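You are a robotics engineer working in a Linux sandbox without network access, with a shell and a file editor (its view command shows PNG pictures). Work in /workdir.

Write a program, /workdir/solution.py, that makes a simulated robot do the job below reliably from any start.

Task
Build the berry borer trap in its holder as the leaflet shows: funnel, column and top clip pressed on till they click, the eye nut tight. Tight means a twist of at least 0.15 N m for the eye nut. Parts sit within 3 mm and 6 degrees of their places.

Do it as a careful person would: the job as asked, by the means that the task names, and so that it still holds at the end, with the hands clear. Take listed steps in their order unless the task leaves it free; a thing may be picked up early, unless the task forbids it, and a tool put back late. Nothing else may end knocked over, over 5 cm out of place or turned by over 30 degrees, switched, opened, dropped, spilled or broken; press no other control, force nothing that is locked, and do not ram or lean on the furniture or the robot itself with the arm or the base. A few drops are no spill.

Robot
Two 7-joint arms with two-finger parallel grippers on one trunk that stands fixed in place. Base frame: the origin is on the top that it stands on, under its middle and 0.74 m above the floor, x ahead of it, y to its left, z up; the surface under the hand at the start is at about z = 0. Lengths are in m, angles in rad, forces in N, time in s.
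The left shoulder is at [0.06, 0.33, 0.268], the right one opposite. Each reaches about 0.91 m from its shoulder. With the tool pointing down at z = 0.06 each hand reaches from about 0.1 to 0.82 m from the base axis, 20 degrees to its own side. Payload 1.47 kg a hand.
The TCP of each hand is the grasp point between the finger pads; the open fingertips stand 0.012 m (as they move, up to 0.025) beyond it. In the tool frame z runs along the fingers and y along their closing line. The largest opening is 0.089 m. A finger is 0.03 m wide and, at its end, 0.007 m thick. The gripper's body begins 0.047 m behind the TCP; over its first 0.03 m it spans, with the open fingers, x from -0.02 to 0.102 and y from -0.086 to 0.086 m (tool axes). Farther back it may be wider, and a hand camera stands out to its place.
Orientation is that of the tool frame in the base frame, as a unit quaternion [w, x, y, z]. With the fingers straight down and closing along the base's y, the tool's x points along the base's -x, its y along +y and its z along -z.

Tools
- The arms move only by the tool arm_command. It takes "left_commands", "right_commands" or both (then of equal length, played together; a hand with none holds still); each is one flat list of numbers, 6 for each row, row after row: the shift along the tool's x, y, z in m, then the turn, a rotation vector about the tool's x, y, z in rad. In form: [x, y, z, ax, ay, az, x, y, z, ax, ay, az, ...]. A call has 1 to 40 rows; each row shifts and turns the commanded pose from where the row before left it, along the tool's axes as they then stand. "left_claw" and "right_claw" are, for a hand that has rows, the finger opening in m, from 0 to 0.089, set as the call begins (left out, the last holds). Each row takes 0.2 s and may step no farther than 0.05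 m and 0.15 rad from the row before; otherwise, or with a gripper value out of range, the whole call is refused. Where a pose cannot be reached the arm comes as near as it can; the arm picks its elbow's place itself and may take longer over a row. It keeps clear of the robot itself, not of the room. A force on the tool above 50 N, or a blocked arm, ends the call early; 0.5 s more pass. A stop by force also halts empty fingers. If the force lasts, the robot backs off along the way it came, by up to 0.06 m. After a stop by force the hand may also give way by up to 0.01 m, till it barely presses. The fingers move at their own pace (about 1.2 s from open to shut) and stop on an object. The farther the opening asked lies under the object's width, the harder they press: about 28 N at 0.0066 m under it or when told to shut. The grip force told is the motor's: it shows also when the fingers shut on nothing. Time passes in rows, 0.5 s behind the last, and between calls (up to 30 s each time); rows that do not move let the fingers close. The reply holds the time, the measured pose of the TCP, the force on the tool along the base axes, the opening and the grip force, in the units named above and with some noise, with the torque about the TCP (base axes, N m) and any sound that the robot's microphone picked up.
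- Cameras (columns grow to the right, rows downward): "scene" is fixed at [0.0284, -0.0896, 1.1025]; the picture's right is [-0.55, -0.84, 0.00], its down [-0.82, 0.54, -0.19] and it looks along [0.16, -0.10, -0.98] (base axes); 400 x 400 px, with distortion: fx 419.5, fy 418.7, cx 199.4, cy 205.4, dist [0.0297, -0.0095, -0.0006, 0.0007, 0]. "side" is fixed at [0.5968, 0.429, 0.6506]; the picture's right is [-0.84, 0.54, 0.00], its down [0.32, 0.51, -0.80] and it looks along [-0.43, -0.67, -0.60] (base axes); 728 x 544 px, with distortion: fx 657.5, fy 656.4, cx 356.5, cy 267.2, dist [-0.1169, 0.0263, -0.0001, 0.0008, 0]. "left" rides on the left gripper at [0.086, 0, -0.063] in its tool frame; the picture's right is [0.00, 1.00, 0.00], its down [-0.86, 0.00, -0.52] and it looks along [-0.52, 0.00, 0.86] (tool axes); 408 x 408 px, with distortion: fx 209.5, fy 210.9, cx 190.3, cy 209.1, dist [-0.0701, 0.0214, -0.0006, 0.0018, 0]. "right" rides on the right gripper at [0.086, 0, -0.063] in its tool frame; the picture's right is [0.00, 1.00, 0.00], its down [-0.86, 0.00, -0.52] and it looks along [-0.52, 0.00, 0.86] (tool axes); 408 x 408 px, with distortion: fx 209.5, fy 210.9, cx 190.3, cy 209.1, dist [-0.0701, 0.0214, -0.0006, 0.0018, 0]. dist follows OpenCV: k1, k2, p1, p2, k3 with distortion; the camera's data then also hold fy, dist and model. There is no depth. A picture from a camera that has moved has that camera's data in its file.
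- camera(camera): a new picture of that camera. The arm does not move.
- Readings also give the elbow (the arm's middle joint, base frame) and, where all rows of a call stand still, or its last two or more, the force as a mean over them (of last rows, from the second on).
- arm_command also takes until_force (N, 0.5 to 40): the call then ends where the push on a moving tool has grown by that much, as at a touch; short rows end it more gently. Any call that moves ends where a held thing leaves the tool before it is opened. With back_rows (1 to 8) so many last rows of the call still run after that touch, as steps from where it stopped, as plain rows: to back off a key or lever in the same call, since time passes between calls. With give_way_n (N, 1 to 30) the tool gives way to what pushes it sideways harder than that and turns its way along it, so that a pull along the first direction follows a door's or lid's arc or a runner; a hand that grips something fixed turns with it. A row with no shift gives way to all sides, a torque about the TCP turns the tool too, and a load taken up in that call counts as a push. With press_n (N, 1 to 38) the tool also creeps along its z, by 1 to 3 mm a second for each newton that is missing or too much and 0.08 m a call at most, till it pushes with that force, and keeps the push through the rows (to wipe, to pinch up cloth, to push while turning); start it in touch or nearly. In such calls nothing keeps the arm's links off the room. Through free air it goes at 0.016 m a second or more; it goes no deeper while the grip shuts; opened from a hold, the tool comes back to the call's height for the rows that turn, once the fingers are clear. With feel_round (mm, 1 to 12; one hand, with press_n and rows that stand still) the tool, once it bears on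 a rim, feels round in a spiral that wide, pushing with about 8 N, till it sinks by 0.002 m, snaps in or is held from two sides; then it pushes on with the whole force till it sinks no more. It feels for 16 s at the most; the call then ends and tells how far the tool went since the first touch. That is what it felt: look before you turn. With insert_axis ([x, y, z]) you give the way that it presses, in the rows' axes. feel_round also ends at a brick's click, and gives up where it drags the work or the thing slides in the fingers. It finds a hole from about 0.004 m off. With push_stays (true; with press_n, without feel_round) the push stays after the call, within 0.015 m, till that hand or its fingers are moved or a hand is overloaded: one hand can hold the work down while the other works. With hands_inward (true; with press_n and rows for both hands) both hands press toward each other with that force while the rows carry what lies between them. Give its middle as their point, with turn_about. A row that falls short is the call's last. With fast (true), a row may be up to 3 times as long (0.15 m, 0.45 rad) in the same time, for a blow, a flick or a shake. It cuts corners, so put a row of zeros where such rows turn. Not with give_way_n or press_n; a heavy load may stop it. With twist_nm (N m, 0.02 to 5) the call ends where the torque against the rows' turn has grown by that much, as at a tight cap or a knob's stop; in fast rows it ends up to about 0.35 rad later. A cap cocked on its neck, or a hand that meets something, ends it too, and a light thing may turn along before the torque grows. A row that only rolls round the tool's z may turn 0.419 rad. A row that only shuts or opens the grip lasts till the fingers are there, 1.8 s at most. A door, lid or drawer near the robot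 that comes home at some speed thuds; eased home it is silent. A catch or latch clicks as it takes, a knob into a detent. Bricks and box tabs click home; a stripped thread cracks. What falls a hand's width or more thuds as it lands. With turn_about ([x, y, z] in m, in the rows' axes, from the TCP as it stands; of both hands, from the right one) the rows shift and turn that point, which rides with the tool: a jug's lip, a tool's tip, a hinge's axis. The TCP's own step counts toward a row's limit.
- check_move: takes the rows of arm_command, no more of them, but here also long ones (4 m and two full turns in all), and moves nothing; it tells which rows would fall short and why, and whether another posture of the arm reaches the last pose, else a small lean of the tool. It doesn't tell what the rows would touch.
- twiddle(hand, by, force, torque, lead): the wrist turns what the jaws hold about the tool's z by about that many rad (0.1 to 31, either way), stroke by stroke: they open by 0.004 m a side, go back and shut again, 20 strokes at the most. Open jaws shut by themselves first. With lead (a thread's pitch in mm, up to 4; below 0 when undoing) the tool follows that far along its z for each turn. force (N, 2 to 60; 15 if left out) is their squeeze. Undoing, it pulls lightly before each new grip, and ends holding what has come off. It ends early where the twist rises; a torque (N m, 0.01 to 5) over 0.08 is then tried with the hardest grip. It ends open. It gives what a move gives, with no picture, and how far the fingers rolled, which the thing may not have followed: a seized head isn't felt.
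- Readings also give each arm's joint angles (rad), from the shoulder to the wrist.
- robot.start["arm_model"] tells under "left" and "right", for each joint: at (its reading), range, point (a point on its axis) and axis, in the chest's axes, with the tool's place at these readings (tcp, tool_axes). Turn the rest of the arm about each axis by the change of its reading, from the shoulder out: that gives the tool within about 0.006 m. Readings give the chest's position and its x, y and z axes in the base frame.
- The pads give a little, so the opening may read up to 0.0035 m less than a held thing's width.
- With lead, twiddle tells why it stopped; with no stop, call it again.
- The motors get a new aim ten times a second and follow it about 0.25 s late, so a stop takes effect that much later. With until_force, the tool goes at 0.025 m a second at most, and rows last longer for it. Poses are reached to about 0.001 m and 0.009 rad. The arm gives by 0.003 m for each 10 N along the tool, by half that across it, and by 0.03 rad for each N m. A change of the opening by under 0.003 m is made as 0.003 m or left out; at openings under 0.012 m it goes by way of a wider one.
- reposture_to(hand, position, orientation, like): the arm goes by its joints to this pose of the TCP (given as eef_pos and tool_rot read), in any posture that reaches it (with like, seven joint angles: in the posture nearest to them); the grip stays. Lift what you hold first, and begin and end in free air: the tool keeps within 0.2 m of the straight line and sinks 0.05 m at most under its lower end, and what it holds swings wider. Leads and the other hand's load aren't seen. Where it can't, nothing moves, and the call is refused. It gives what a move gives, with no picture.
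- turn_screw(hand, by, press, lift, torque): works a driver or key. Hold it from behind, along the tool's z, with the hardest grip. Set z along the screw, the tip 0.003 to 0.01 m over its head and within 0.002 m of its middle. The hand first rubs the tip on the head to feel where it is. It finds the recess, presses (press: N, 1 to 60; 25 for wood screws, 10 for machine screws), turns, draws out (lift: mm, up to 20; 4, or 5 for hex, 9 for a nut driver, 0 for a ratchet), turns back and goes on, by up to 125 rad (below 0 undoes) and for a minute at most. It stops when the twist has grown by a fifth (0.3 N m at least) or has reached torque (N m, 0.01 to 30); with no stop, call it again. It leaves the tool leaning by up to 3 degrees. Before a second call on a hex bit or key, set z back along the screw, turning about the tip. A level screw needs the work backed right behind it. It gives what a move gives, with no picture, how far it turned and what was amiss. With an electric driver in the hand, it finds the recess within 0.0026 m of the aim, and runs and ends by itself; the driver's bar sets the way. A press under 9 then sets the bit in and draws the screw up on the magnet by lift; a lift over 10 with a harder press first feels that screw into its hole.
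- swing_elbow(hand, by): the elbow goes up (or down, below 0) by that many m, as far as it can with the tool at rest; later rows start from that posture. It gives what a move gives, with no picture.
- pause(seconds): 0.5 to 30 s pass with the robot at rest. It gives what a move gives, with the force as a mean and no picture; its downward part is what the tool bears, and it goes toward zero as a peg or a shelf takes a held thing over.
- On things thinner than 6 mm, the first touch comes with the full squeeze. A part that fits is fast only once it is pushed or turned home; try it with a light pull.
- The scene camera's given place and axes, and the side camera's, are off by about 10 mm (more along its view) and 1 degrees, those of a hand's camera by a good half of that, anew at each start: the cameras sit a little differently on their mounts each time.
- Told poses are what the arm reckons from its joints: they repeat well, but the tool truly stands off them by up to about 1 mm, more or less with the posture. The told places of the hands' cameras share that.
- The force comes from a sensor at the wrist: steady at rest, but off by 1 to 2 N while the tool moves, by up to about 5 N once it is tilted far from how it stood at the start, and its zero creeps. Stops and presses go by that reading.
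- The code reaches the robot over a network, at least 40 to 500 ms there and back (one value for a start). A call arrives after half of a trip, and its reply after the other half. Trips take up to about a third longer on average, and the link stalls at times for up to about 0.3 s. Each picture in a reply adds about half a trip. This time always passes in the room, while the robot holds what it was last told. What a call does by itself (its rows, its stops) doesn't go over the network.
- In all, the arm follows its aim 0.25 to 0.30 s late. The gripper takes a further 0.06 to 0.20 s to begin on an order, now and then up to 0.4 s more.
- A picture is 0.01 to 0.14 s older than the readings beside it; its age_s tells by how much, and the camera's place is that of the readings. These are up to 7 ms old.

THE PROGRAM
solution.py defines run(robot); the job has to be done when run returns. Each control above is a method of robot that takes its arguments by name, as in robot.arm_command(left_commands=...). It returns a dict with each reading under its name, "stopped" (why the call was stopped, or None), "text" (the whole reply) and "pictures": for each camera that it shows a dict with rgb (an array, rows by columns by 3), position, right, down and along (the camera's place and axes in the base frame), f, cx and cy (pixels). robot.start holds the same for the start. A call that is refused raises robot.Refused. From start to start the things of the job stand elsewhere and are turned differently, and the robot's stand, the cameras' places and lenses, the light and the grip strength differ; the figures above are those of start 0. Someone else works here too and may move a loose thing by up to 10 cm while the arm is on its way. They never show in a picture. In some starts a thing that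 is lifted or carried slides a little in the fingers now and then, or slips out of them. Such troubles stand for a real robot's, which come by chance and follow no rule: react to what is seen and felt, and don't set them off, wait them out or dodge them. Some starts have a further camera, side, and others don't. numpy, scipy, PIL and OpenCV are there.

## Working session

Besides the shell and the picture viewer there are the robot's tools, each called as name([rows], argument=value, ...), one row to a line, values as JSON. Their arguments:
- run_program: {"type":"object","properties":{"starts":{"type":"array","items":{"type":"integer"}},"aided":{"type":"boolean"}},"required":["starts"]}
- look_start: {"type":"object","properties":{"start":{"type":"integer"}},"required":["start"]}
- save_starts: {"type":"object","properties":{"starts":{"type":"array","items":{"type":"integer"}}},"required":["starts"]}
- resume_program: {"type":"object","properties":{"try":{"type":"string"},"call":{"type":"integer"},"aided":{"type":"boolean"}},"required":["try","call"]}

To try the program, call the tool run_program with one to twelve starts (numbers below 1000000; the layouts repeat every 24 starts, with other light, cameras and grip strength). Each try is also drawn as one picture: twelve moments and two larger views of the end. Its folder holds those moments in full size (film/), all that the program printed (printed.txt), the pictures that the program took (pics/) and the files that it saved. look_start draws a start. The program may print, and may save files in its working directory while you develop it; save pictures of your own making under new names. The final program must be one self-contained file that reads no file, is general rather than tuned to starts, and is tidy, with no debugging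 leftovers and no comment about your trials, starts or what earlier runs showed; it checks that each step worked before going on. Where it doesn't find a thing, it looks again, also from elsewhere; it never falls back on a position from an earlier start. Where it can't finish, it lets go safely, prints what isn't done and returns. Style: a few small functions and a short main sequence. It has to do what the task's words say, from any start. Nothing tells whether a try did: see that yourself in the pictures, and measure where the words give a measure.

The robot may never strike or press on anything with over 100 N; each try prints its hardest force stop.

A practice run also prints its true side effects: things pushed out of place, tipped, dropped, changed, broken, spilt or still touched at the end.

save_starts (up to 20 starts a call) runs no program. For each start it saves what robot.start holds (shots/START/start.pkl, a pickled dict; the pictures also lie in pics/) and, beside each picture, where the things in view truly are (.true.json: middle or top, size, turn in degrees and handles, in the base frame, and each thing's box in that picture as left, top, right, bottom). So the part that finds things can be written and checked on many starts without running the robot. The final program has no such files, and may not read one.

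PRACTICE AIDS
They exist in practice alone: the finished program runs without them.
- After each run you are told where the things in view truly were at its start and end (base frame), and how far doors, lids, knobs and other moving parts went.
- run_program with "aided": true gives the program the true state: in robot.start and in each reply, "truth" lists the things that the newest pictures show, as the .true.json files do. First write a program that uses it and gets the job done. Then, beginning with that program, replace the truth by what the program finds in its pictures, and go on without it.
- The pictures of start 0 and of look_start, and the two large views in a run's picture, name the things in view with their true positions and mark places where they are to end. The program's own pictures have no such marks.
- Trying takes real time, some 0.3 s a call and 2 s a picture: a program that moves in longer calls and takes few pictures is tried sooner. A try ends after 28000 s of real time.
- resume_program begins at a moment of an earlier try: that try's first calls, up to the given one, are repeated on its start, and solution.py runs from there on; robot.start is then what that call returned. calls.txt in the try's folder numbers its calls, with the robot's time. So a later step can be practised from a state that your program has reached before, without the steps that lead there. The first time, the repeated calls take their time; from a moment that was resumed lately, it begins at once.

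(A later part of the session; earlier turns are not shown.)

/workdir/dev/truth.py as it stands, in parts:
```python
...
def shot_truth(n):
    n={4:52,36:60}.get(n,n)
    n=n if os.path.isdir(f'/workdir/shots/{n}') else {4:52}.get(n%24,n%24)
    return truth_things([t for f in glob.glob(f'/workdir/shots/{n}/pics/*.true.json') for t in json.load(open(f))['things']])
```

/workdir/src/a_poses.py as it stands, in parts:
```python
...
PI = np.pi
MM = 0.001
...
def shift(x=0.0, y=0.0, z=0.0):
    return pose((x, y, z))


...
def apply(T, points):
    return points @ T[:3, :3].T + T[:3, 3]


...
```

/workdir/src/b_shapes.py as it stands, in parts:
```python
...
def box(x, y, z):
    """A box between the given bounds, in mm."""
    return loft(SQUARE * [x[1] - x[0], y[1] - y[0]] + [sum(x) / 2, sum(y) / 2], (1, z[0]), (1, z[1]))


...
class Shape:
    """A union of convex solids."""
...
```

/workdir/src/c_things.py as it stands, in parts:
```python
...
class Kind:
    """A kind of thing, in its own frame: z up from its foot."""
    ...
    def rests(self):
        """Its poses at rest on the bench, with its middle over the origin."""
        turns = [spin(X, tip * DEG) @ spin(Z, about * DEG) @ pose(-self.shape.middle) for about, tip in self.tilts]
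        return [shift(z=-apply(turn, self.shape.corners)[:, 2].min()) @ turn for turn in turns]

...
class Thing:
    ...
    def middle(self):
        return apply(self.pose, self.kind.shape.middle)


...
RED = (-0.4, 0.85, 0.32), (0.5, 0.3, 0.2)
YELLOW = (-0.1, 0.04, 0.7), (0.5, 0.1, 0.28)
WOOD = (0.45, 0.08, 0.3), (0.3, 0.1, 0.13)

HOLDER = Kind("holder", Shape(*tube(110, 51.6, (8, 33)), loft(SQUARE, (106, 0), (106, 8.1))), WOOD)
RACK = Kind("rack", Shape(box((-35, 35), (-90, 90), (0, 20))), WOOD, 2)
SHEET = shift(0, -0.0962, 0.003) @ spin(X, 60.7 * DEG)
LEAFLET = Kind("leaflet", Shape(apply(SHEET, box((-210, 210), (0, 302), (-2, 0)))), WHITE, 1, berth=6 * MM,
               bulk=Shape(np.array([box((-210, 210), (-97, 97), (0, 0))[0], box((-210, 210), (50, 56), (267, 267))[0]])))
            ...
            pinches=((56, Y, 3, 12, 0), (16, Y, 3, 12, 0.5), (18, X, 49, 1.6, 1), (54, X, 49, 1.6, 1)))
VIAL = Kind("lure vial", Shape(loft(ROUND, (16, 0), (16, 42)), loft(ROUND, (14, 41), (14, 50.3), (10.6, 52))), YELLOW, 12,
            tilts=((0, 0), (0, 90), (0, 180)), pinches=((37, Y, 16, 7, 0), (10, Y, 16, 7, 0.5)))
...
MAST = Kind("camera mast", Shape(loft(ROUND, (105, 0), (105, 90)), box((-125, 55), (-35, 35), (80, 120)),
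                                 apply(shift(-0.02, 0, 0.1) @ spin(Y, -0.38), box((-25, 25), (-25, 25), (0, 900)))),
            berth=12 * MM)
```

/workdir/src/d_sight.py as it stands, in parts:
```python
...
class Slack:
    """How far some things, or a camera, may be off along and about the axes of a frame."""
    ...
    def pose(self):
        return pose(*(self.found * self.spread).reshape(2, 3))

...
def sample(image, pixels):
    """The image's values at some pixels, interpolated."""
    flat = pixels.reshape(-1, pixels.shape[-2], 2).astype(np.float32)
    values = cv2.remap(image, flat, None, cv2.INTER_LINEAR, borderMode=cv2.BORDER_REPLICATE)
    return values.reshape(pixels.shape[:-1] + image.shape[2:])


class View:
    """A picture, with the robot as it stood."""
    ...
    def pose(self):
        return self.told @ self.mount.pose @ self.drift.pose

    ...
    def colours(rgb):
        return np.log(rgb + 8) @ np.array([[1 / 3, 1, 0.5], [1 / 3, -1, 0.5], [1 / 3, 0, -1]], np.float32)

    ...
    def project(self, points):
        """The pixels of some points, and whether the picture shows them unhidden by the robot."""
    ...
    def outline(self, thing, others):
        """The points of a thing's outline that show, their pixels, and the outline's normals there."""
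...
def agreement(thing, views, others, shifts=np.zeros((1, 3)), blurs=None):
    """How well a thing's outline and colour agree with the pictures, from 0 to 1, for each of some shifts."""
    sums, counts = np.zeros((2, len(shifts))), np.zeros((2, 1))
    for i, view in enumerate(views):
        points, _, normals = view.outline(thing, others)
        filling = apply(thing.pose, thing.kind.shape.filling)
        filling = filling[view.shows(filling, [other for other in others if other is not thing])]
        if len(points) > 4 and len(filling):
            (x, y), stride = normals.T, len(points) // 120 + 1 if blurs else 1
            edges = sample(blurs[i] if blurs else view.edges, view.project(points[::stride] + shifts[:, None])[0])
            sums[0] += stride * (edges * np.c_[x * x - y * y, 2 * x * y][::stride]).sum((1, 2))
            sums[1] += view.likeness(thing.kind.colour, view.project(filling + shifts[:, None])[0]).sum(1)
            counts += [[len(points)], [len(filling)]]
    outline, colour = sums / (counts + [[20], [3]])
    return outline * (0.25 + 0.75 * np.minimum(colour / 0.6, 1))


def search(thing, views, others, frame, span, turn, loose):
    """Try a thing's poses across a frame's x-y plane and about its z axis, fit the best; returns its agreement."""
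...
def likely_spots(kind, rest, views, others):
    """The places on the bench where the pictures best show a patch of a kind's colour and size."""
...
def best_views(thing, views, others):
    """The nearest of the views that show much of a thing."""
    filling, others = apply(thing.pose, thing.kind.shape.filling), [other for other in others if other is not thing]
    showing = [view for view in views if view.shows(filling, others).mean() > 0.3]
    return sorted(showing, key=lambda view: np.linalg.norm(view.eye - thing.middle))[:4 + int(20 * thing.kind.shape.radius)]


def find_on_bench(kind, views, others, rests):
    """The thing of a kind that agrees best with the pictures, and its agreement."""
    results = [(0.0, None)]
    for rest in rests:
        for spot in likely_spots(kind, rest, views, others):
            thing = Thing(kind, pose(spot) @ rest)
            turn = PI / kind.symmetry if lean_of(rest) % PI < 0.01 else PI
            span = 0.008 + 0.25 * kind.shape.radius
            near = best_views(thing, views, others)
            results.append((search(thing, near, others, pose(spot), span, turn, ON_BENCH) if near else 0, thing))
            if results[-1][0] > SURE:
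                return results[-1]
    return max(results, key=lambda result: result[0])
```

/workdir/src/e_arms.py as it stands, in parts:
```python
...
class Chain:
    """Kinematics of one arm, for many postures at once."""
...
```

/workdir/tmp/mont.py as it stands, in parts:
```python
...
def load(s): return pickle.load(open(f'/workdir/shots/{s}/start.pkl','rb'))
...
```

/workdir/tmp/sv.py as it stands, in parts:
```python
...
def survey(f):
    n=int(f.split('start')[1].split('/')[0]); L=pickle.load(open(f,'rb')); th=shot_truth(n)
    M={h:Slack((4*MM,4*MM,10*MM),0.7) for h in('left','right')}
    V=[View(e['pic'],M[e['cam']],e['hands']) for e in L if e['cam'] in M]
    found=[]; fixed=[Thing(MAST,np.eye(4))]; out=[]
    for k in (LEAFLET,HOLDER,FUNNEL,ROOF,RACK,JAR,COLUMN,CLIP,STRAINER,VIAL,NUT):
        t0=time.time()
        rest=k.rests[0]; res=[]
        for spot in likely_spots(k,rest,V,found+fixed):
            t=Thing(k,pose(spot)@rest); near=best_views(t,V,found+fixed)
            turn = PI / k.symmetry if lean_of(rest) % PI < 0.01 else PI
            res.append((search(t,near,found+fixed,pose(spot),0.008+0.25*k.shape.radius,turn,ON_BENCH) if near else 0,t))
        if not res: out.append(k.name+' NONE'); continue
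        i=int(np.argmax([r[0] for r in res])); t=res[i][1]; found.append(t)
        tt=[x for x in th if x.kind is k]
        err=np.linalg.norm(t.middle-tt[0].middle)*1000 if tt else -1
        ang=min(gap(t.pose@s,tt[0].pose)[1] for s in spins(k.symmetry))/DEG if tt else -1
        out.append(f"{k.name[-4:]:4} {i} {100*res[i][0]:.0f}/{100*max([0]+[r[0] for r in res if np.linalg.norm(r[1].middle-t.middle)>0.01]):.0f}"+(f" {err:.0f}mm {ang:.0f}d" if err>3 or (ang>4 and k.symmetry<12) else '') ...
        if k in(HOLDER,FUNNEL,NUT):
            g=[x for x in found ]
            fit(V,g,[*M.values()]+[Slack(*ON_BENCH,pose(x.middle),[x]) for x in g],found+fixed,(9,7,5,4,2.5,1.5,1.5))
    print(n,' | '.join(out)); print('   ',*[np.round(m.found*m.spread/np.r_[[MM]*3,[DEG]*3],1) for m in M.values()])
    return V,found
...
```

View /tmp/a.png

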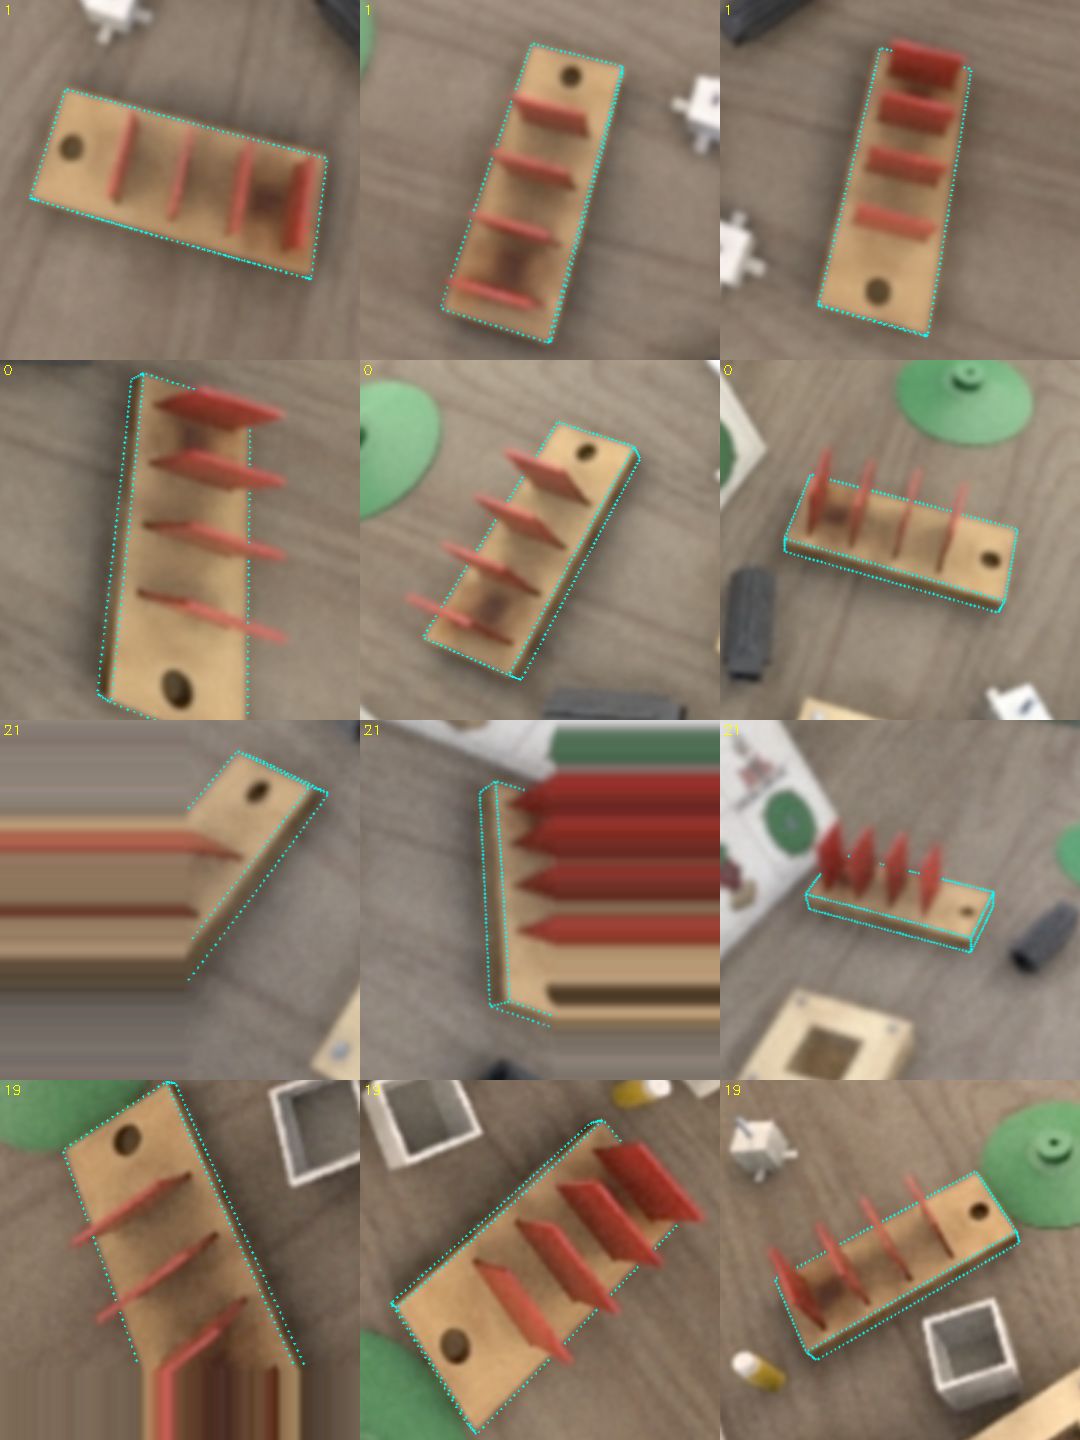

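```bash
cd /workdir; cat > tmp/t2.py <<'E'
exec(open('/workdir/tmp/base2.py').read())
for n in (10,12,19,0):
    L=pickle.load(open(glob.glob(f'runs/01[78]_start{n}/log.pkl')[0],'rb')); th=shot_truth(n)
    M={h:Slack((4*MM,4*MM,10*MM),0.7) for h in('left','right')}
    V=[View(e['pic'],M[e['cam']],e['hands']) for e in L if e['cam'] in M]; fixed=[Thing(MAST,np.eye(4))]
    k=LEAFLET; lf=[t for t in th if t.kind is k][0]; print(n,'true',lf.middle,agreement(lf,V,fixed),[np.round(v.bench_colour,2).tolist() for v in V[:4]])
    print([ (np.round(np.median(v.colours(sample(v.image,u[ok])),0)-v.bench_colour,2)).tolist() for v in V for u,ok in [v.project(apply(lf.pose,k.shape.filling))] if ok.sum()>20])
    for spot in likely_spots(k,k.rests[0],V,fixed):
        t=Thing(k,pose(spot)@k.rests[0]); near=best_views(t,V,fixed)
        r=search(t,near,fixed,pose(spot),0.008+0.25*k.shape.radius,PI,ON_BENCH) if near else 0
        print('  ',spot[:2],t.middle[:2],round(r,2),len(near),[len(v.outline(t,fixed)[0]) for v in V],agreement(t,V,fixed))
E
python3 tmp/t2.py
```

```text
10 true [ 0.5227 -0.1812  0.1342] [0.3504] [[4.75, 0.05, 0.09], [4.72, 0.08, 0.13], [4.75, 0.05, 0.09], [4.74, 0.08, 0.13]]
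[[0.63, -0.09, -0.11], [0.62, -0.07, -0.08], [0.58, -0.08, -0.1], [0.59, -0.08, -0.1], [0.53, -0.08, -0.09]]
   [ 0.6311 -0.2521] [ 0.5994 -0.2544] 0.17 4 [43, 52, 167, 115, 101, 169, 0, 65] [0.1397]
   [ 0.0092 -0.3558] [-0.0545 -0.3963] 0.15 4 [131, 188, 25, 83, 0, 0, 0, 0] [0.1446]
   [-0.1982 -0.4076] [-0.2685 -0.4818] 0.31 1 [100, 244, 0, 0, 0, 0, 0, 0] [0.1929]
   [-0.25   0.318] [-0.3299  0.3725] 0.2 3 [123, 38, 0, 0, 0, 0, 62, 74] [0.1752]
   [0.0869 0.318 ] [0.0516 0.2436] 0.09 5 [175, 105, 69, 0, 57, 51, 115, 146] [0.0685]
12 true [0.4479 0.0408 0.1342] [0.2495] [[4.7, 0.06, 0.11], [4.85, 0.09, 0.17], [4.82, 0.07, 0.13], [4.84, 0.1, 0.18]]
[[0.73, -0.08, -0.11], [0.69, -0.09, -0.13], [0.55, -0.08, -0.12], [0.75, -0.1, -0.14], [0.47, -0.08, -0.12], [0.75, -0.1, -0.13], [0.61, -0.08, -0.12]]
   [0.5275 0.007 ] [0.4492 0.0388] 0.38 6 [152, 56, 212, 60, 276, 151, 114, 138] [0.3429]
   [-0.1204 -0.3817] [-0.1611 -0.2982] 0.35 1 [70, 210, 14, 0, 0, 0, 0, 36] [0.2174]
   [0.0869 0.318 ] [0.132  0.3155] 0.11 5 [246, 33, 120, 0, 120, 67, 268, 194] [0.1115]
   [-0.25    0.3698] [-0.2662  0.4103] 0.24 2 [108, 10, 0, 0, 0, 0, 58, 59] [0.1416]
   [ 0.8384 -0.9   ] [ 0.8242 -0.8245] 0.21 2 [0, 0, 182, 70, 0, 17, 0, 0] [0.2214]
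19 true [0.5102 0.0466 0.1342] [0.3542] [[4.58, 0.06, 0.15], [4.62, 0.16, 0.26], [4.48, 0.07, 0.16], [4.72, 0.16, 0.25]]
[[0.7, -0.07, -0.1], [0.65, -0.08, -0.1], [0.43, -0.07, -0.1], [0.78, -0.09, -0.12], [0.46, -0.07, -0.1], [0.6, -0.07, -0.11], [0.49, -0.07, -0.09]]
   [0.5015 0.0848] [0.5111 0.0553] 0.41 6 [118, 37, 217, 54, 227, 161, 100, 120] [0.3821]
   [ 0.0092 -0.3558] [-0.0081 -0.4302] 0.13 4 [110, 263, 47, 120, 0, 18, 0, 111] [0.116]
   [-0.1982 -0.4076] [-0.2018 -0.442 ] 0.32 1 [113, 239, 0, 0, 0, 0, 0, 0] [0.1895]
   [0.061 0.318] [0.0292 0.3062] 0.1 5 [230, 45, 145, 0, 116, 34, 183, 212] [0.0904]
   [-0.25    0.3439] [-0.3064  0.4024] 0.19 3 [151, 47, 0, 0, 0, 0, 62, 31] [0.157]
0 true [ 0.5581 -0.3132  0.1342] [0.3496] [[4.69, 0.07, 0.15], [4.82, 0.11, 0.2], [4.78, 0.07, 0.14], [4.76, 0.1, 0.2]]
[[0.56, -0.09, -0.13], [0.59, -0.08, -0.11], [0.59, -0.08, -0.12], [0.55, -0.08, -0.12], [0.66, -0.09, -0.13]]
   [ 0.5793 -0.2521] [ 0.5594 -0.3197] 0.42 4 [26, 62, 208, 147, 60, 143, 0, 59] [0.3974]
   [-0.2241 -0.4076] [-0.296  -0.4443] 0.25 1 [126, 291, 0, 0, 0, 0, 0, 0] [0.1794]
   [ 0.061  -0.3299] [ 0.0887 -0.4001] 0.08 5 [145, 186, 95, 291, 0, 99, 0, 117] [0.0674]
   [-0.25    0.3439] [-0.3292  0.4117] 0.24 3 [93, 46, 0, 0, 0, 0, 44, 54] [0.1988]
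   [0.0869 0.318 ] [0.0246 0.3799] 0.12 5 [213, 8, 115, 0, 109, 6, 223, 173] [0.1155]
```

```bash
cd /workdir; python3 - <<'E'
s=open('src/c_things.py').read()
s=s.replace('''VIAL = Kind(''','''SLOTS = [shift(0, y * MM, 4 * MM) for y in (-54, -18, 18, 54)]
ROW = Kind("row of vanes", Shape(*[apply(slot, box((-24.5, 24.5), (-1.5, 1.5), (16, 72))) for slot in SLOTS]), RED, 2,
           bulk=RACK.shape)
VIAL = Kind(''')
s=s.replace("return [shift(z=-apply(turn, self.shape.corners)[:, 2].min()) @ turn for turn in turns]","return [shift(z=-apply(turn, self.bulk.corners)[:, 2].min()) @ turn for turn in turns]")
s=s.replace("WOOD = (0.45, 0.08, 0.3), (0.3, 0.1, 0.13)","WOOD = (0.55, 0.03, 0.19), (0.3, 0.08, 0.1)").replace('WOOD, 2)','((0.2, 0.15, 0.3), (0.3, 0.1, 0.13)), 2)')
open('src/c_things.py','w').write(s)
s=open('src/d_sight.py').read()
s=s.replace('[[20], [3]]','[[50], [3]]').replace('span = 0.008 + 0.25 * kind.shape.radius','span = 0.005 + 0.45 * kind.shape.radius')
open('src/d_sight.py','w').write(s)
s=open('tmp/sv.py').read()
s=s.replace('0.008+0.25*k','0.005+0.45*k').replace('ROOF,RACK,','ROOF,ROW,')
s=s.replace("    V=[View(e['pic'],M[e['cam']],e['hands']) for","    C=[Chain(pickle.load(open(f'shots/{n}/start.pkl','rb')),h) for h in M]; base=np.vstack([c.base for c in C]+[np.r_[c.points[0],0.1] for c in C]); th.append(Thing(ROW,[t for t in th if t.kind is RACK][0].pose@shift(y=0.018)))\n    V=[View(e['pic'],M[e['cam']],np.vstack([e['hands'],base])) for")
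s=s.replace("        if k in(HOLDER,F","        if k is HOLDER: print('   ',np.round(np.percentile(np.vstack([v.colours(sample(v.image,u[ok]))-v.bench_colour for v in V for u,ok in [v.project(apply(t.pose,k.shape.filling))] if ok.sum()>20]),[15,50,85],axis=0),2).T.tolist(),end='')\n        if k in(HOLDER,F")
open('tmp/sv.py','w').write(s)
E
export OMP_NUM_THREADS=1 OPENBLAS_NUM_THREADS=1; (python3 tmp/sv.py '[012]' > /tmp/o1; python3 tmp/sv.py '[1]?' >>/tmp/o1) & (python3 tmp/sv.py '[23]?' > /tmp/o2;  python3 tmp/sv.py 8 >> /tmp/o2); wait; cat /tmp/o1 /tmp/o2 | grep flet
```

```text
    [[0.13, 0.57, 0.63], [-0.0, 0.01, 0.03], [0.08, 0.11, 0.15]]1 flet 0 64/17 | lder 1 65/22 | nnel 0 36/3 | roof 0 62/20 | anes 0 44/0 |  jar 3 53/21 | lumn 0 40/17 | clip 0 38/11 | iner 0 35/21 | vial 0 38/26 |  nut 0 47/24
    [[-0.09, 0.57, 0.63], [-0.02, 0.0, 0.04], [0.07, 0.1, 0.14]]0 flet 0 45/33 6mm 0d | lder 0 27/10 | nnel 0 39/4 | roof 0 58/8 | anes 0 37/3 |  jar 4 47/16 | lumn 0 35/25 | clip 0 38/12 | iner 0 38/11 | vial 0 38/12 |  nut 0 43/23
    [[0.01, 0.58, 0.63], [0.0, 0.02, 0.04], [0.09, 0.11, 0.14]]2 flet 0 50/33 6mm 0d | lder 0 39/11 | nnel 0 39/4 | roof 0 56/11 | anes 0 37/1 |  jar 3 45/26 | lumn 0 31/18 14mm 180d | clip 0 45/9 | iner 0 37/13 | vial 1 21/11 |  nut 0 40/15
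    [[-0.24, 0.56, 0.63], [0.0, 0.01, 0.04], [0.08, 0.11, 0.14]]10 flet 0 45/7 | lder 0 41/11 | nnel 0 40/4 | roof 0 60/12 | anes 0 44/2 |  jar 2 55/12 | lumn 0 36/22 | clip 0 44/10 | iner 0 40/17 | vial 0 39/7 |  nut 0 33/19
    [[0.09, 0.58, 0.66], [-0.04, -0.01, 0.02], [0.04, 0.08, 0.11]]12 flet 0 35/25 3mm 2d | lder 0 32/25 | nnel 0 40/6 | roof 0 57/14 | anes 0 48/4 |  jar 1 47/11 | lumn 0 32/27 | clip 0 45/7 | iner 0 31/8 | vial 0 34/6 |  nut 0 37/17
    [[0.02, 0.52, 0.74], [0.0, 0.02, 0.04], [0.07, 0.11, 0.14]]19 flet 0 40/22 5mm 1d | lder 0 27/18 | nnel 0 41/6 | roof 0 54/23 | anes 0 48/5 |  jar 4 51/11 | lumn 0 36/25 | clip 0 28/7 | iner 0 35/11 | vial 0 50/10 |  nut 0 45/17
    [[-0.24, 0.57, 0.72], [-0.0, 0.01, 0.04], [0.07, 0.11, 0.14]]21 flet 0 41/21 14mm 1d | lder 1 34/31 | nnel 0 35/9 | roof 0 54/25 4mm 6d | anes 0 45/2 4mm 0d |  jar 3 45/12 | lumn 0 26/22 4mm 0d | clip 0 39/8 | iner 0 37/21 | vial 0 46/0 |  nut 0 33/21
    [[-0.13, 0.54, 0.58], [0.0, 0.01, 0.03], [0.09, 0.11, 0.14]]29 flet 0 40/39 5mm 1d | lder 2 36/7 | nnel 0 42/5 | roof 0 56/7 | anes 0 38/5 |  jar 4 51/16 | lumn 0 41/21 | clip 0 42/7 | iner 0 40/13 | vial 0 39/10 |  nut 0 44/23
    [[-0.07, 0.58, 0.64], [-0.02, 0.0, 0.04], [0.07, 0.1, 0.14]]30 flet 0 57/28 | lder 0 47/14 | nnel 0 44/4 | roof 0 58/8 | anes 0 44/0 |  jar 4 50/20 | lumn 0 33/22 1mm 180d | clip 0 38/8 | iner 0 37/11 | vial 0 25/14 |  nut 0 41/23
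    [[-0.14, 0.51, 0.67], [0.0, 0.02, 0.15], [0.09, 0.13, 0.27]]31 flet 0 41/24 7mm 2d | lder 1 32/21 | nnel 0 41/3 | roof 0 61/14 | anes 0 47/1 |  jar 4 49/20 | lumn 0 40/27 | clip 0 43/11 | iner 0 39/12 | vial 0 45/8 |  nut 0 38/22
    [[0.12, 0.55, 0.72], [-0.02, 0.0, 0.03], [0.06, 0.1, 0.12]]8 flet 0 44/17 7mm 2d | lder 0 40/21 | nnel 0 41/3 | roof 0 61/21 | anes 0 48/7 |  jar 4 52/17 | lumn 0 35/22 | clip 0 43/9 | iner 0 35/17 | vial 0 54/7 |  nut 0 38/17
```

```bash
cd /workdir; python3 - <<'E'
s=open('src/c_things.py').read()
s=s.replace("WOOD = (0.55, 0.03, 0.19), (0.3, 0.08, 0.1)","WOOD = (0.57, 0.015, 0.12), (0.22, 0.06, 0.07)")
open('src/c_things.py','w').write(s)
s=open('tmp/sv.py').read()
s=s.replace("        if k is HOLDER: print(","        if len(sys.argv)>2: print(k.name,[(round(100*r),np.round(x.middle[:2],2).tolist(),[o.kind.name[-4:] for o in th if np.linalg.norm(o.middle[:2]-x.middle[:2])<0.04][:1]) for r,x in res])\n        if 0: print(")
open('tmp/sv.py','w').write(s)
E
export OMP_NUM_THREADS=1 OPENBLAS_NUM_THREADS=1; python3 tmp/sv.py '21' v > /tmp/o1 & python3 tmp/sv.py '0' v > /tmp/o2; wait; cat /tmp/o1 /tmp/o2
```

```text
leaflet [(41, [0.61, 0.18], ['flet']), (5, [0.04, -0.16], [' nut']), (10, [-0.05, 0.38], []), (21, [1.17, -0.76], []), (9, [-0.37, 0.29], [])]
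holder [(34, [0.49, -0.03], []), (35, [0.49, -0.03], []), (4, [0.67, -0.31], []), (2, [0.61, -0.31], []), (3, [0.81, -0.08], [])]
funnel [(35, [0.27, 0.17], ['nnel']), (10, [0.73, 0.01], ['vane'])]
rain roof [(54, [0.86, -0.23], ['roof']), (7, [0.17, -0.08], []), (24, [-0.21, -0.15], []), (22, [-0.29, 0.09], []), (14, [-0.19, 0.29], [])]
row of vanes [(45, [0.71, -0.01], ['vane']), (2, [0.12, 0.43], [])]
catch jar [(11, [0.1, -0.34], []), (12, [0.4, -0.16], ['clip']), (5, [0.09, 0.32], []), (45, [0.4, -0.22], [' jar']), (6, [0.45, 0.29], [])]
column [(26, [0.7, -0.18], ['lumn']), (10, [0.1, -0.43], []), (9, [-0.21, 0.22], []), (22, [0.5, 0.28], []), (11, [-0.04, -0.59], [])]
top clip [(39, [0.42, -0.14], ['clip']), (5, [0.08, -0.29], []), (8, [0.12, 0.33], []), (5, [0.44, 0.29], []), (0, [0.53, 0.16], [])]
lift strainer [(37, [0.22, -0.08], ['iner']), (21, [-0.05, -0.48], []), (11, [-0.09, -0.58], []), (11, [-0.15, 0.35], []), (18, [-0.23, 0.1], [])]
lure vial [(46, [0.38, -0.04], ['vial']), (0, [0.67, 0.03], []), (0, [0.67, -0.01], []), (0, [0.51, 0.26], []), (0, [0.67, -0.04], [])]
eye nut [(33, [0.05, -0.19], [' nut']), (16, [0.53, 0.29], []), (21, [0.44, 0.33], []), (15, [0.04, -0.28], []), (8, [0.42, 0.21], [])]
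21 flet 0 41/21 14mm 1d | lder 1 35/4 | nnel 0 35/10 | roof 0 54/24 4mm 3d | anes 0 45/2 4mm 0d |  jar 3 45/12 | lumn 0 26/22 4mm 0d | clip 0 39/8 | iner 0 37/21 | vial 0 46/0 |  nut 0 33/21
    [  5.5  -2.4 -14.3  -0.1   0.3   0.1] [-4.1 -0.6  5.8 -0.6 -0.3  0. ]
leaflet [(45, [0.56, -0.32], ['flet']), (7, [0.04, 0.38], []), (8, [0.13, -0.18], []), (33, [-0.15, 0.3], [])]
holder [(27, [0.27, -0.22], []), (27, [0.27, -0.22], []), (4, [0.47, -0.75], []), (5, [0.24, -0.45], ['vane']), (2, [-0.03, -0.23], [])]
funnel [(39, [0.3, 0.08], ['nnel']), (4, [0.34, -0.44], ['vane']), (0, [0.63, -0.27], [])]
rain roof [(59, [0.27, -0.63], ['roof']), (4, [0.33, -0.1], []), (0, [0.48, -0.47], []), (8, [0.63, 0.47], []), (7, [0.09, 0.62], [])]
row of vanes [(37, [0.32, -0.43], ['vane']), (0, [0.62, -0.26], []), (3, [0.53, -0.36], []), (2, [0.76, 0.19], [])]
catch jar [(12, [0.2, -0.31], ['clip']), (47, [0.08, -0.18], [' jar']), (10, [0.08, 0.32], []), (15, [0.08, -0.35], []), (47, [0.08, -0.18], [' jar'])]
column [(35, [0.39, -0.32], ['lumn']), (14, [0.72, -0.17], []), (15, [0.05, -0.68], []), (25, [-0.24, -0.32], []), (8, [-0.26, 0.18], [])]
top clip [(38, [0.19, -0.3], ['clip']), (13, [0.09, -0.35], []), (0, [0.51, -0.3], []), (7, [0.08, 0.27], []), (0, [0.56, -0.47], [])]
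lift strainer [(38, [0.36, -0.14], ['iner']), (0, [0.48, -0.47], []), (8, [0.53, 0.43], []), (8, [0.64, 0.43], []), (11, [0.8, 0.51], [])]
lure vial [(38, [0.22, -0.12], ['vial']), (6, [0.22, -0.4], []), (0, [0.28, -0.4], ['vane']), (9, [0.3, -0.43], ['vane']), (12, [0.38, -0.41], ['vane'])]
eye nut [(43, [0.25, -0.07], [' nut']), (12, [0.08, -0.29], []), (14, [0.59, -0.1], []), (23, [0.1, 0.33], []), (0, [0.56, -0.3], ['flet'])]
0 flet 0 45/33 6mm 0d | lder 0 27/5 | nnel 0 39/4 | roof 0 59/8 | anes 0 37/3 |  jar 4 47/15 | lumn 0 35/25 | clip 0 38/13 | iner 0 38/11 | vial 0 38/12 |  nut 0 43/23
    [ 2.5 -0.8 -1.5  0.4 -0.2 -0.3] [ 1.5  3.5 16.4 -0.3  0.7  0.5]
```

```bash
cd /workdir; for r in 010 011 012 013 014; do echo "== $r"; cut -c1-230 runs/${r}*/printed.txt | grep -v "^\[" | head -24; done | head -90
```

```text
== 010
0
0
pick 0
at 14.7 p [ 0.0784 -0.1774  0.0623] F [1.7, -0.7, -0.6] M [0.03, 0.21, -0.15] w 0.0749 0.1 None []
   err [-0.43 -0.36 -0.3 ]
grip 16.9 p [ 0.0779 -0.177   0.0619] F [1.7, -0.8, -0.7] M [0.05, 0.21, -0.13] w 0.0499 21.4 None []
lifted 18.5 p [ 0.0777 -0.1774  0.152 ] F [1.2, -0.9, -1.4] M [0.04, 0.17, -0.09] w 0.0499 21.7 None []
refused it found no way there; nothing moved
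hover 2
   err [ 0.283 -0.15   0.   ] [ 0.0387  0.0466 -0.2049]
   err [ 0.083  0.25  -0.4  ] [-0.0723  0.0487 -0.1765]
down 27.6 p [ 0.2808 -0.2156  0.0952] F [0.5, -1.6, -0.1] M [0.16, -0.06, -0.08] w 0.0499 21.5 stopped in row 5 (left hand): the force on the tool changed by as much as was asked; the commanded pose now lies on the row's line, as 
pause 28.7 p [ 0.2807 -0.2156  0.0952] F [0.5, -1.7, 0.0] M [0.16, -0.06, -0.08] w 0.0499 21.7 None []
zero 29.7 p [ 0.2807 -0.2156  0.0952] F [0.6, -1.8, 0.0] M [0.17, -0.06, -0.1] w 0.0499 21.7 None []
open 31.0 p [ 0.2803 -0.2155  0.0946] F [-0.7, -1.2, -0.2] M [0.15, -0.09, -0.09] w 0.0749 0.1 None []
away 32.2 p [ 0.3185 -0.2162  0.1648] F [-0.8, -1.0, -0.2] M [0.13, -0.1, -0.06] w 0.0749 0.0 None []
pick 0
at 37.4 p [ 0.3638 -0.1378  0.0848] F [-0.1, -0.2, 0.0] M [0.03, -0.01, -0.01] w 0.04 0.0 None []
   err [0.4  0.56 0.2 ]
grip 39.4 p [ 0.3642 -0.1374  0.0855] F [0.1, 0.0, 0.0] M [-0.01, 0.02, 0.0] w 0.0128 15.4 None []
lifted 41.2 p [ 0.3635 -0.1369  0.205 ] F [0.4, -0.2, -0.4] M [0.04, 0.06, -0.01] w 0.0128 15.3 None []
hover 0
   err [ 0.083  0.25  -0.2  ] [-0.1145  0.0022 -0.0286]
down 50.5 p [ 0.2809 -0.2156  0.0962] F [1.7, -0.6, 0.7] M [0.01, -0.08, -0.03] w 0.0128 14.9 stopped in row 18 (left hand): the force on the tool changed by as much as was asked; the commanded pose now lies on the row's line, as 
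== 011
       [ 0.686 ,  0.2426, -0.686 ],
       [-0.7071,  0.    , -0.7071]]), array([[ 0.1715, -0.9701,  0.1715],
       [-0.686 , -0.2426, -0.686 ],
       [ 0.7071,  0.    , -0.7071]])]
Traceback (most recent call last):
  File "solution.py", line 266, in run
    try: main(b)
         ~~~~^^^
  File "solution.py", line 277, in main
    i,T=pick(b,h,[PP['column']@G for G in Gs],0.055,0.028,lift=0.15)
        ~~~~^^^^^^^^^^^^^^^^^^^^^^^^^^^^^^^^^^^^^^^^^^^^^^^^^^^^^^^^
  File "solution.py", line 246, in pick
    i=b.goto(h,[G@shift(z=-back) for G in Gs],flips=flips); G=Gs[i]; print('pick',i)
                                                              ~~^^^
TypeError: list indices must be integers or slices, not NoneType
== 012
0
0
pick 0
at 14.8 p [ 0.0783 -0.178   0.0623] F [1.9, -0.8, -0.9] M [0.02, 0.25, -0.15] w 0.0749 0.1 []
   err [-0.33  0.24 -0.3 ]
grip 17.0 p [ 0.0782 -0.1776  0.0621] F [1.6, -0.7, -0.8] M [0.0, 0.21, -0.13] w 0.0499 21.2 []
lifted 18.6 p [ 0.078  -0.1777  0.1522] F [1.3, -0.6, -1.4] M [-0.01, 0.17, -0.09] w 0.0499 21.9 []
hover 2
   err [-1.8  0.8 -6.5] [-0.1598 -0.2001 -0.0306]
   err [-0.5  0.4 -6.7] [-0.0204 -0.2028  0.0521]
   err [-0.1  0.1 -6.9] [-0.0134  0.1587  0.0516]
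down 29.7 p [ 0.2821 -0.2154  0.1097] F [-0.3, -1.3, 0.6] M [0.17, -0.1, -0.09] w 0.0499 21.1 ['stopped in row 3 (left hand): FORCE; the comm']
feel 47.0 p [ 0.281  -0.2159  0.1099] F [0.5, 3.7, 7.7] M [0.28, 0.1, -0.18] w 0.0499 21.5 ['the left tool went since the first touch: [-0.0014, -0.0001, 0.0003]']
pause 48.1 p [ 0.281  -0.2159  0.1099] F [0.4, 3.7, 7.6] M [0.29, 0.1, -0.17] w 0.0499 21.7 []
zero 49.1 p [ 0.2811 -0.2159  0.1099] F [0.5, 3.7, 7.8] M [0.29, 0.08, -0.17] w 0.0499 21.7 []
open 50.8 p [ 0.2811 -0.2158  0.1099] F [-0.4, -1.1, -0.2] M [0.13, -0.05, -0.1] w 0.0752 0.1 []
away 52.0 p [ 0.317  -0.2179  0.1755] F [-1.0, -1.1, -0.4] M [0.12, -0.12, -0.08] w 0.0752 0.2 []
pick 0
at 57.1 p [ 0.3641 -0.1378  0.0849] F [0.1, 0.0, -0.2] M [-0.01, 0.0, -0.01] w 0.04 0.0 []
   err [0.1  0.56 0.1 ]
grip 59.1 p [ 0.3641 -0.1373  0.0853] F [0.2, 0.1, 0.0] M [-0.01, 0.04, -0.01] w 0.0128 15.1 []
lifted 60.9 p [ 0.3642 -0.1365  0.2049] F [0.2, -0.4, -0.4] M [0.05, 0.03, -0.01] w 0.0128 15.6 []
hover 0
   err [-0.2  1.6 -6.8] [0.348  0.2225 0.0915]
== 013
0
 [ 0.8115 -0.1999 -0.5491 -0.0543]
 [ 0.      0.9397 -0.342   0.0141]
 [ 0.      0.      0.      1.    ]]
       [ 0.5491,  0.8115,  0.1999, -0.0581],
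       [ 0.342 ,  0.    , -0.9397,  0.0288],
       [ 0.    ,  0.    ,  0.    ,  1.    ]]), array([[ 0.7625, -0.5844, -0.2775,  0.2383],
       [-0.5491, -0.8115,  0.1999, -0.0581],
       [-0.342 , -0.    , -0.9397,  0.0288],
       [ 0.    ,  0.    ,  0.    ,  1.    ]])]
pick 0
at 9.1 p [ 0.238  -0.0576  0.0284] F [-0.5, -0.6, 0.4] M [0.07, -0.11, -0.04] w 0.0397 0.0 []
   err [ 0.305  -0.4933  0.3914]
grip 10.6 p [ 0.238  -0.0576  0.0289] F [-0.6, -0.4, 0.6] M [0.07, -0.13, -0.03] w 0.0216 26.2 []
lifted 12.4 p [ 0.2386 -0.0581  0.1793] F [-0.8, -0.9, -0.3] M [0.11, -0.13, -0.07] w 0.0216 26.1 []
present 0
 [-0.      1.     -0.0002  0.0004]
 [-0.001   0.0002  1.      0.2206]
 [ 0.      0.      0.      1.    ]]
```

```bash
cd /workdir; grep -h -E "foot z|press30|heard|snap" runs/01[0-5]*/printed.txt | cut -c1-220 | head -14; echo; for r in 014 015; do grep -E "^(grip|lift|at |down|open)|held" runs/${r}*/printed.txt | cut -c1-260 | head -14; done
```

```text
foot z 0.0612007646589621
foot z 0.0612007646589621
foot z 0.0612012234506706
press30 77.0 p [ 0.2816 -0.2171  0.136 ] F [-2.8, 11.6, 30.1] M [0.5, 0.24, 0.04] w 0.0173 24.6 None ['heard: snap']
foot z 0.05950275284930896
foot z 0.07650030590027651
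foot z 0.07640137658977625
foot z 0.07640137658977625
press30 98.3 p [ 0.281  -0.2183  0.1522] F [-3.8, 8.8, 29.1] M [0.5, -0.07, 0.03] w 0.0173 24.7 []
foot z 0.0757061173083843
foot z 0.1415768392610444
foot z 0.1344665046253728
foot z 0.12666650462537277
press30 146.7 p [ 0.2798 -0.2157  0.1488] F [0.1, -0.3, 0.3] M [0.03, 0.01, -0.01] w 0.0 22.5 []
```

```bash
cd /workdir; cut -c1-250 runs/014*/printed.txt | grep -v "^ *\[" | tail -12;  cut -c1-250 runs/015*/printed.txt | grep -v "^ *\[" | tail -22
```

```text
  File "<frozen runpy>", line 88, in _run_code
  File "solution.py", line 266, in run
    try: main(b)
         ~~~~^^^
  File "solution.py", line 274, in main
    T=hover(b,h,Ts,0.05); print(b.q(h))
  File "solution.py", line 256, in hover
    i=b.goto(h,[up(T,z) for T in Ts],flips=flips); print('hover',i); return Ts[i]
                                                                            ~~^^^
TypeError: list indices must be integers or slices, not NoneType
z5 [ 0.3 -0.3 -2.4] [ 0.11 -0.11 -0.23] [ 0.466 -0.78   0.014  2.824  0.01   1.094  0.475]
z6 [ 0.2 -0.3 -2.7] [ 0.   -0.11 -0.23] [ 0.466 -0.775  0.014  2.831  0.01   1.082  0.475]
z7 [ 0.1 -0.4 -1.9] [ 0.11 -0.11 -0.23] [ 0.466 -0.771  0.014  2.836  0.01   1.075  0.475]
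z8 [ 0.2 -0.4 -2.1] [ 0.   -0.11 -0.23] [ 0.466 -0.768  0.014  2.843  0.01   1.063  0.475]
z9 [ 0.2 -0.4 -2.7] [ 0.   -0.11 -0.23] [ 0.466 -0.763  0.014  2.85   0.01   1.051  0.475]
hold [ 0.3 -0.4 -2.5] [ 0.11 -0.11 -0.23] [ 0.466 -0.763  0.014  2.85   0.01   1.051  0.475]
hold [ 0.3 -0.4 -2.5] [ 0.11 -0.23 -0.23] [ 0.466 -0.763  0.014  2.85   0.01   1.051  0.475]
hold [ 0.3 -0.4 -2.5] [ 0.11 -0.23 -0.23] [ 0.466 -0.763  0.014  2.85   0.01   1.051  0.475]
creep0 [ 0.3 -0.7 -2.5] [ 0.11 -0.23 -0.23] [ 0.466 -0.763  0.014  2.85   0.01   1.051  0.475]
creep1 [-0.1  0.5 -2.6] [ 0.   -0.23 -0.23] [ 0.468 -0.761  0.017  2.85   0.014  1.051  0.478]
creep2 [-0.1  0.1 -2.6] [ 0.11 -0.23 -0.23] [ 0.468 -0.761  0.017  2.85   0.014  1.051  0.478]
creep3 [-0.1 -0.2 -2.6] [ 0.11 -0.11 -0.23] [ 0.468 -0.761  0.017  2.85   0.014  1.051  0.478]
creep4 [-0.1 -0.5 -2.6] [ 0.11 -0.11 -0.23] [ 0.468 -0.761  0.017  2.85   0.014  1.051  0.478]
creep5 [ 0.4  0.2 -2.4] [ 0.   -0.11 -0.23] [ 0.469 -0.756  0.019  2.847  0.014  1.047  0.478]
creep6 [ 0.4 -0.1 -2.4] [ 0.11 -0.23 -0.23] [ 0.469 -0.757  0.019  2.848  0.014  1.047  0.478]
creep7 [-0.5  0.  -2.6] [ 0.11 -0.23 -0.23] [ 0.471 -0.759  0.021  2.848  0.016  1.049  0.482]
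creep8 [-0.5 -0.3 -2.6] [ 0.11 -0.11 -0.23] [ 0.469 -0.759  0.021  2.848  0.016  1.049  0.482]
creep9 [ 0.1  0.4 -2.7] [ 0.11 -0.11 -0.23] [ 0.471 -0.754  0.023  2.847  0.017  1.047  0.482]
far0 [ 0.4 -0.3 -2.6] [ 0.11 -0.   -0.23] [ 0.433 -0.59  -0.021  2.662 -0.012  1.068  0.426]
far1 [ 0.1 -0.1 -2.9] [ 0.11 -0.   -0.23] [ 0.41  -0.438 -0.052  2.464 -0.024  1.114  0.377]
far2 [ 0.2 -0.5 -2.3] [ 0.11 -0.   -0.23] [ 0.394 -0.293 -0.079  2.255 -0.024  1.178  0.332]
far3 [ 0.2  0.3 -2.4] [ 0.11 -0.11 -0.23] [ 0.38  -0.143 -0.099  2.025 -0.014  1.258  0.29 ]
```

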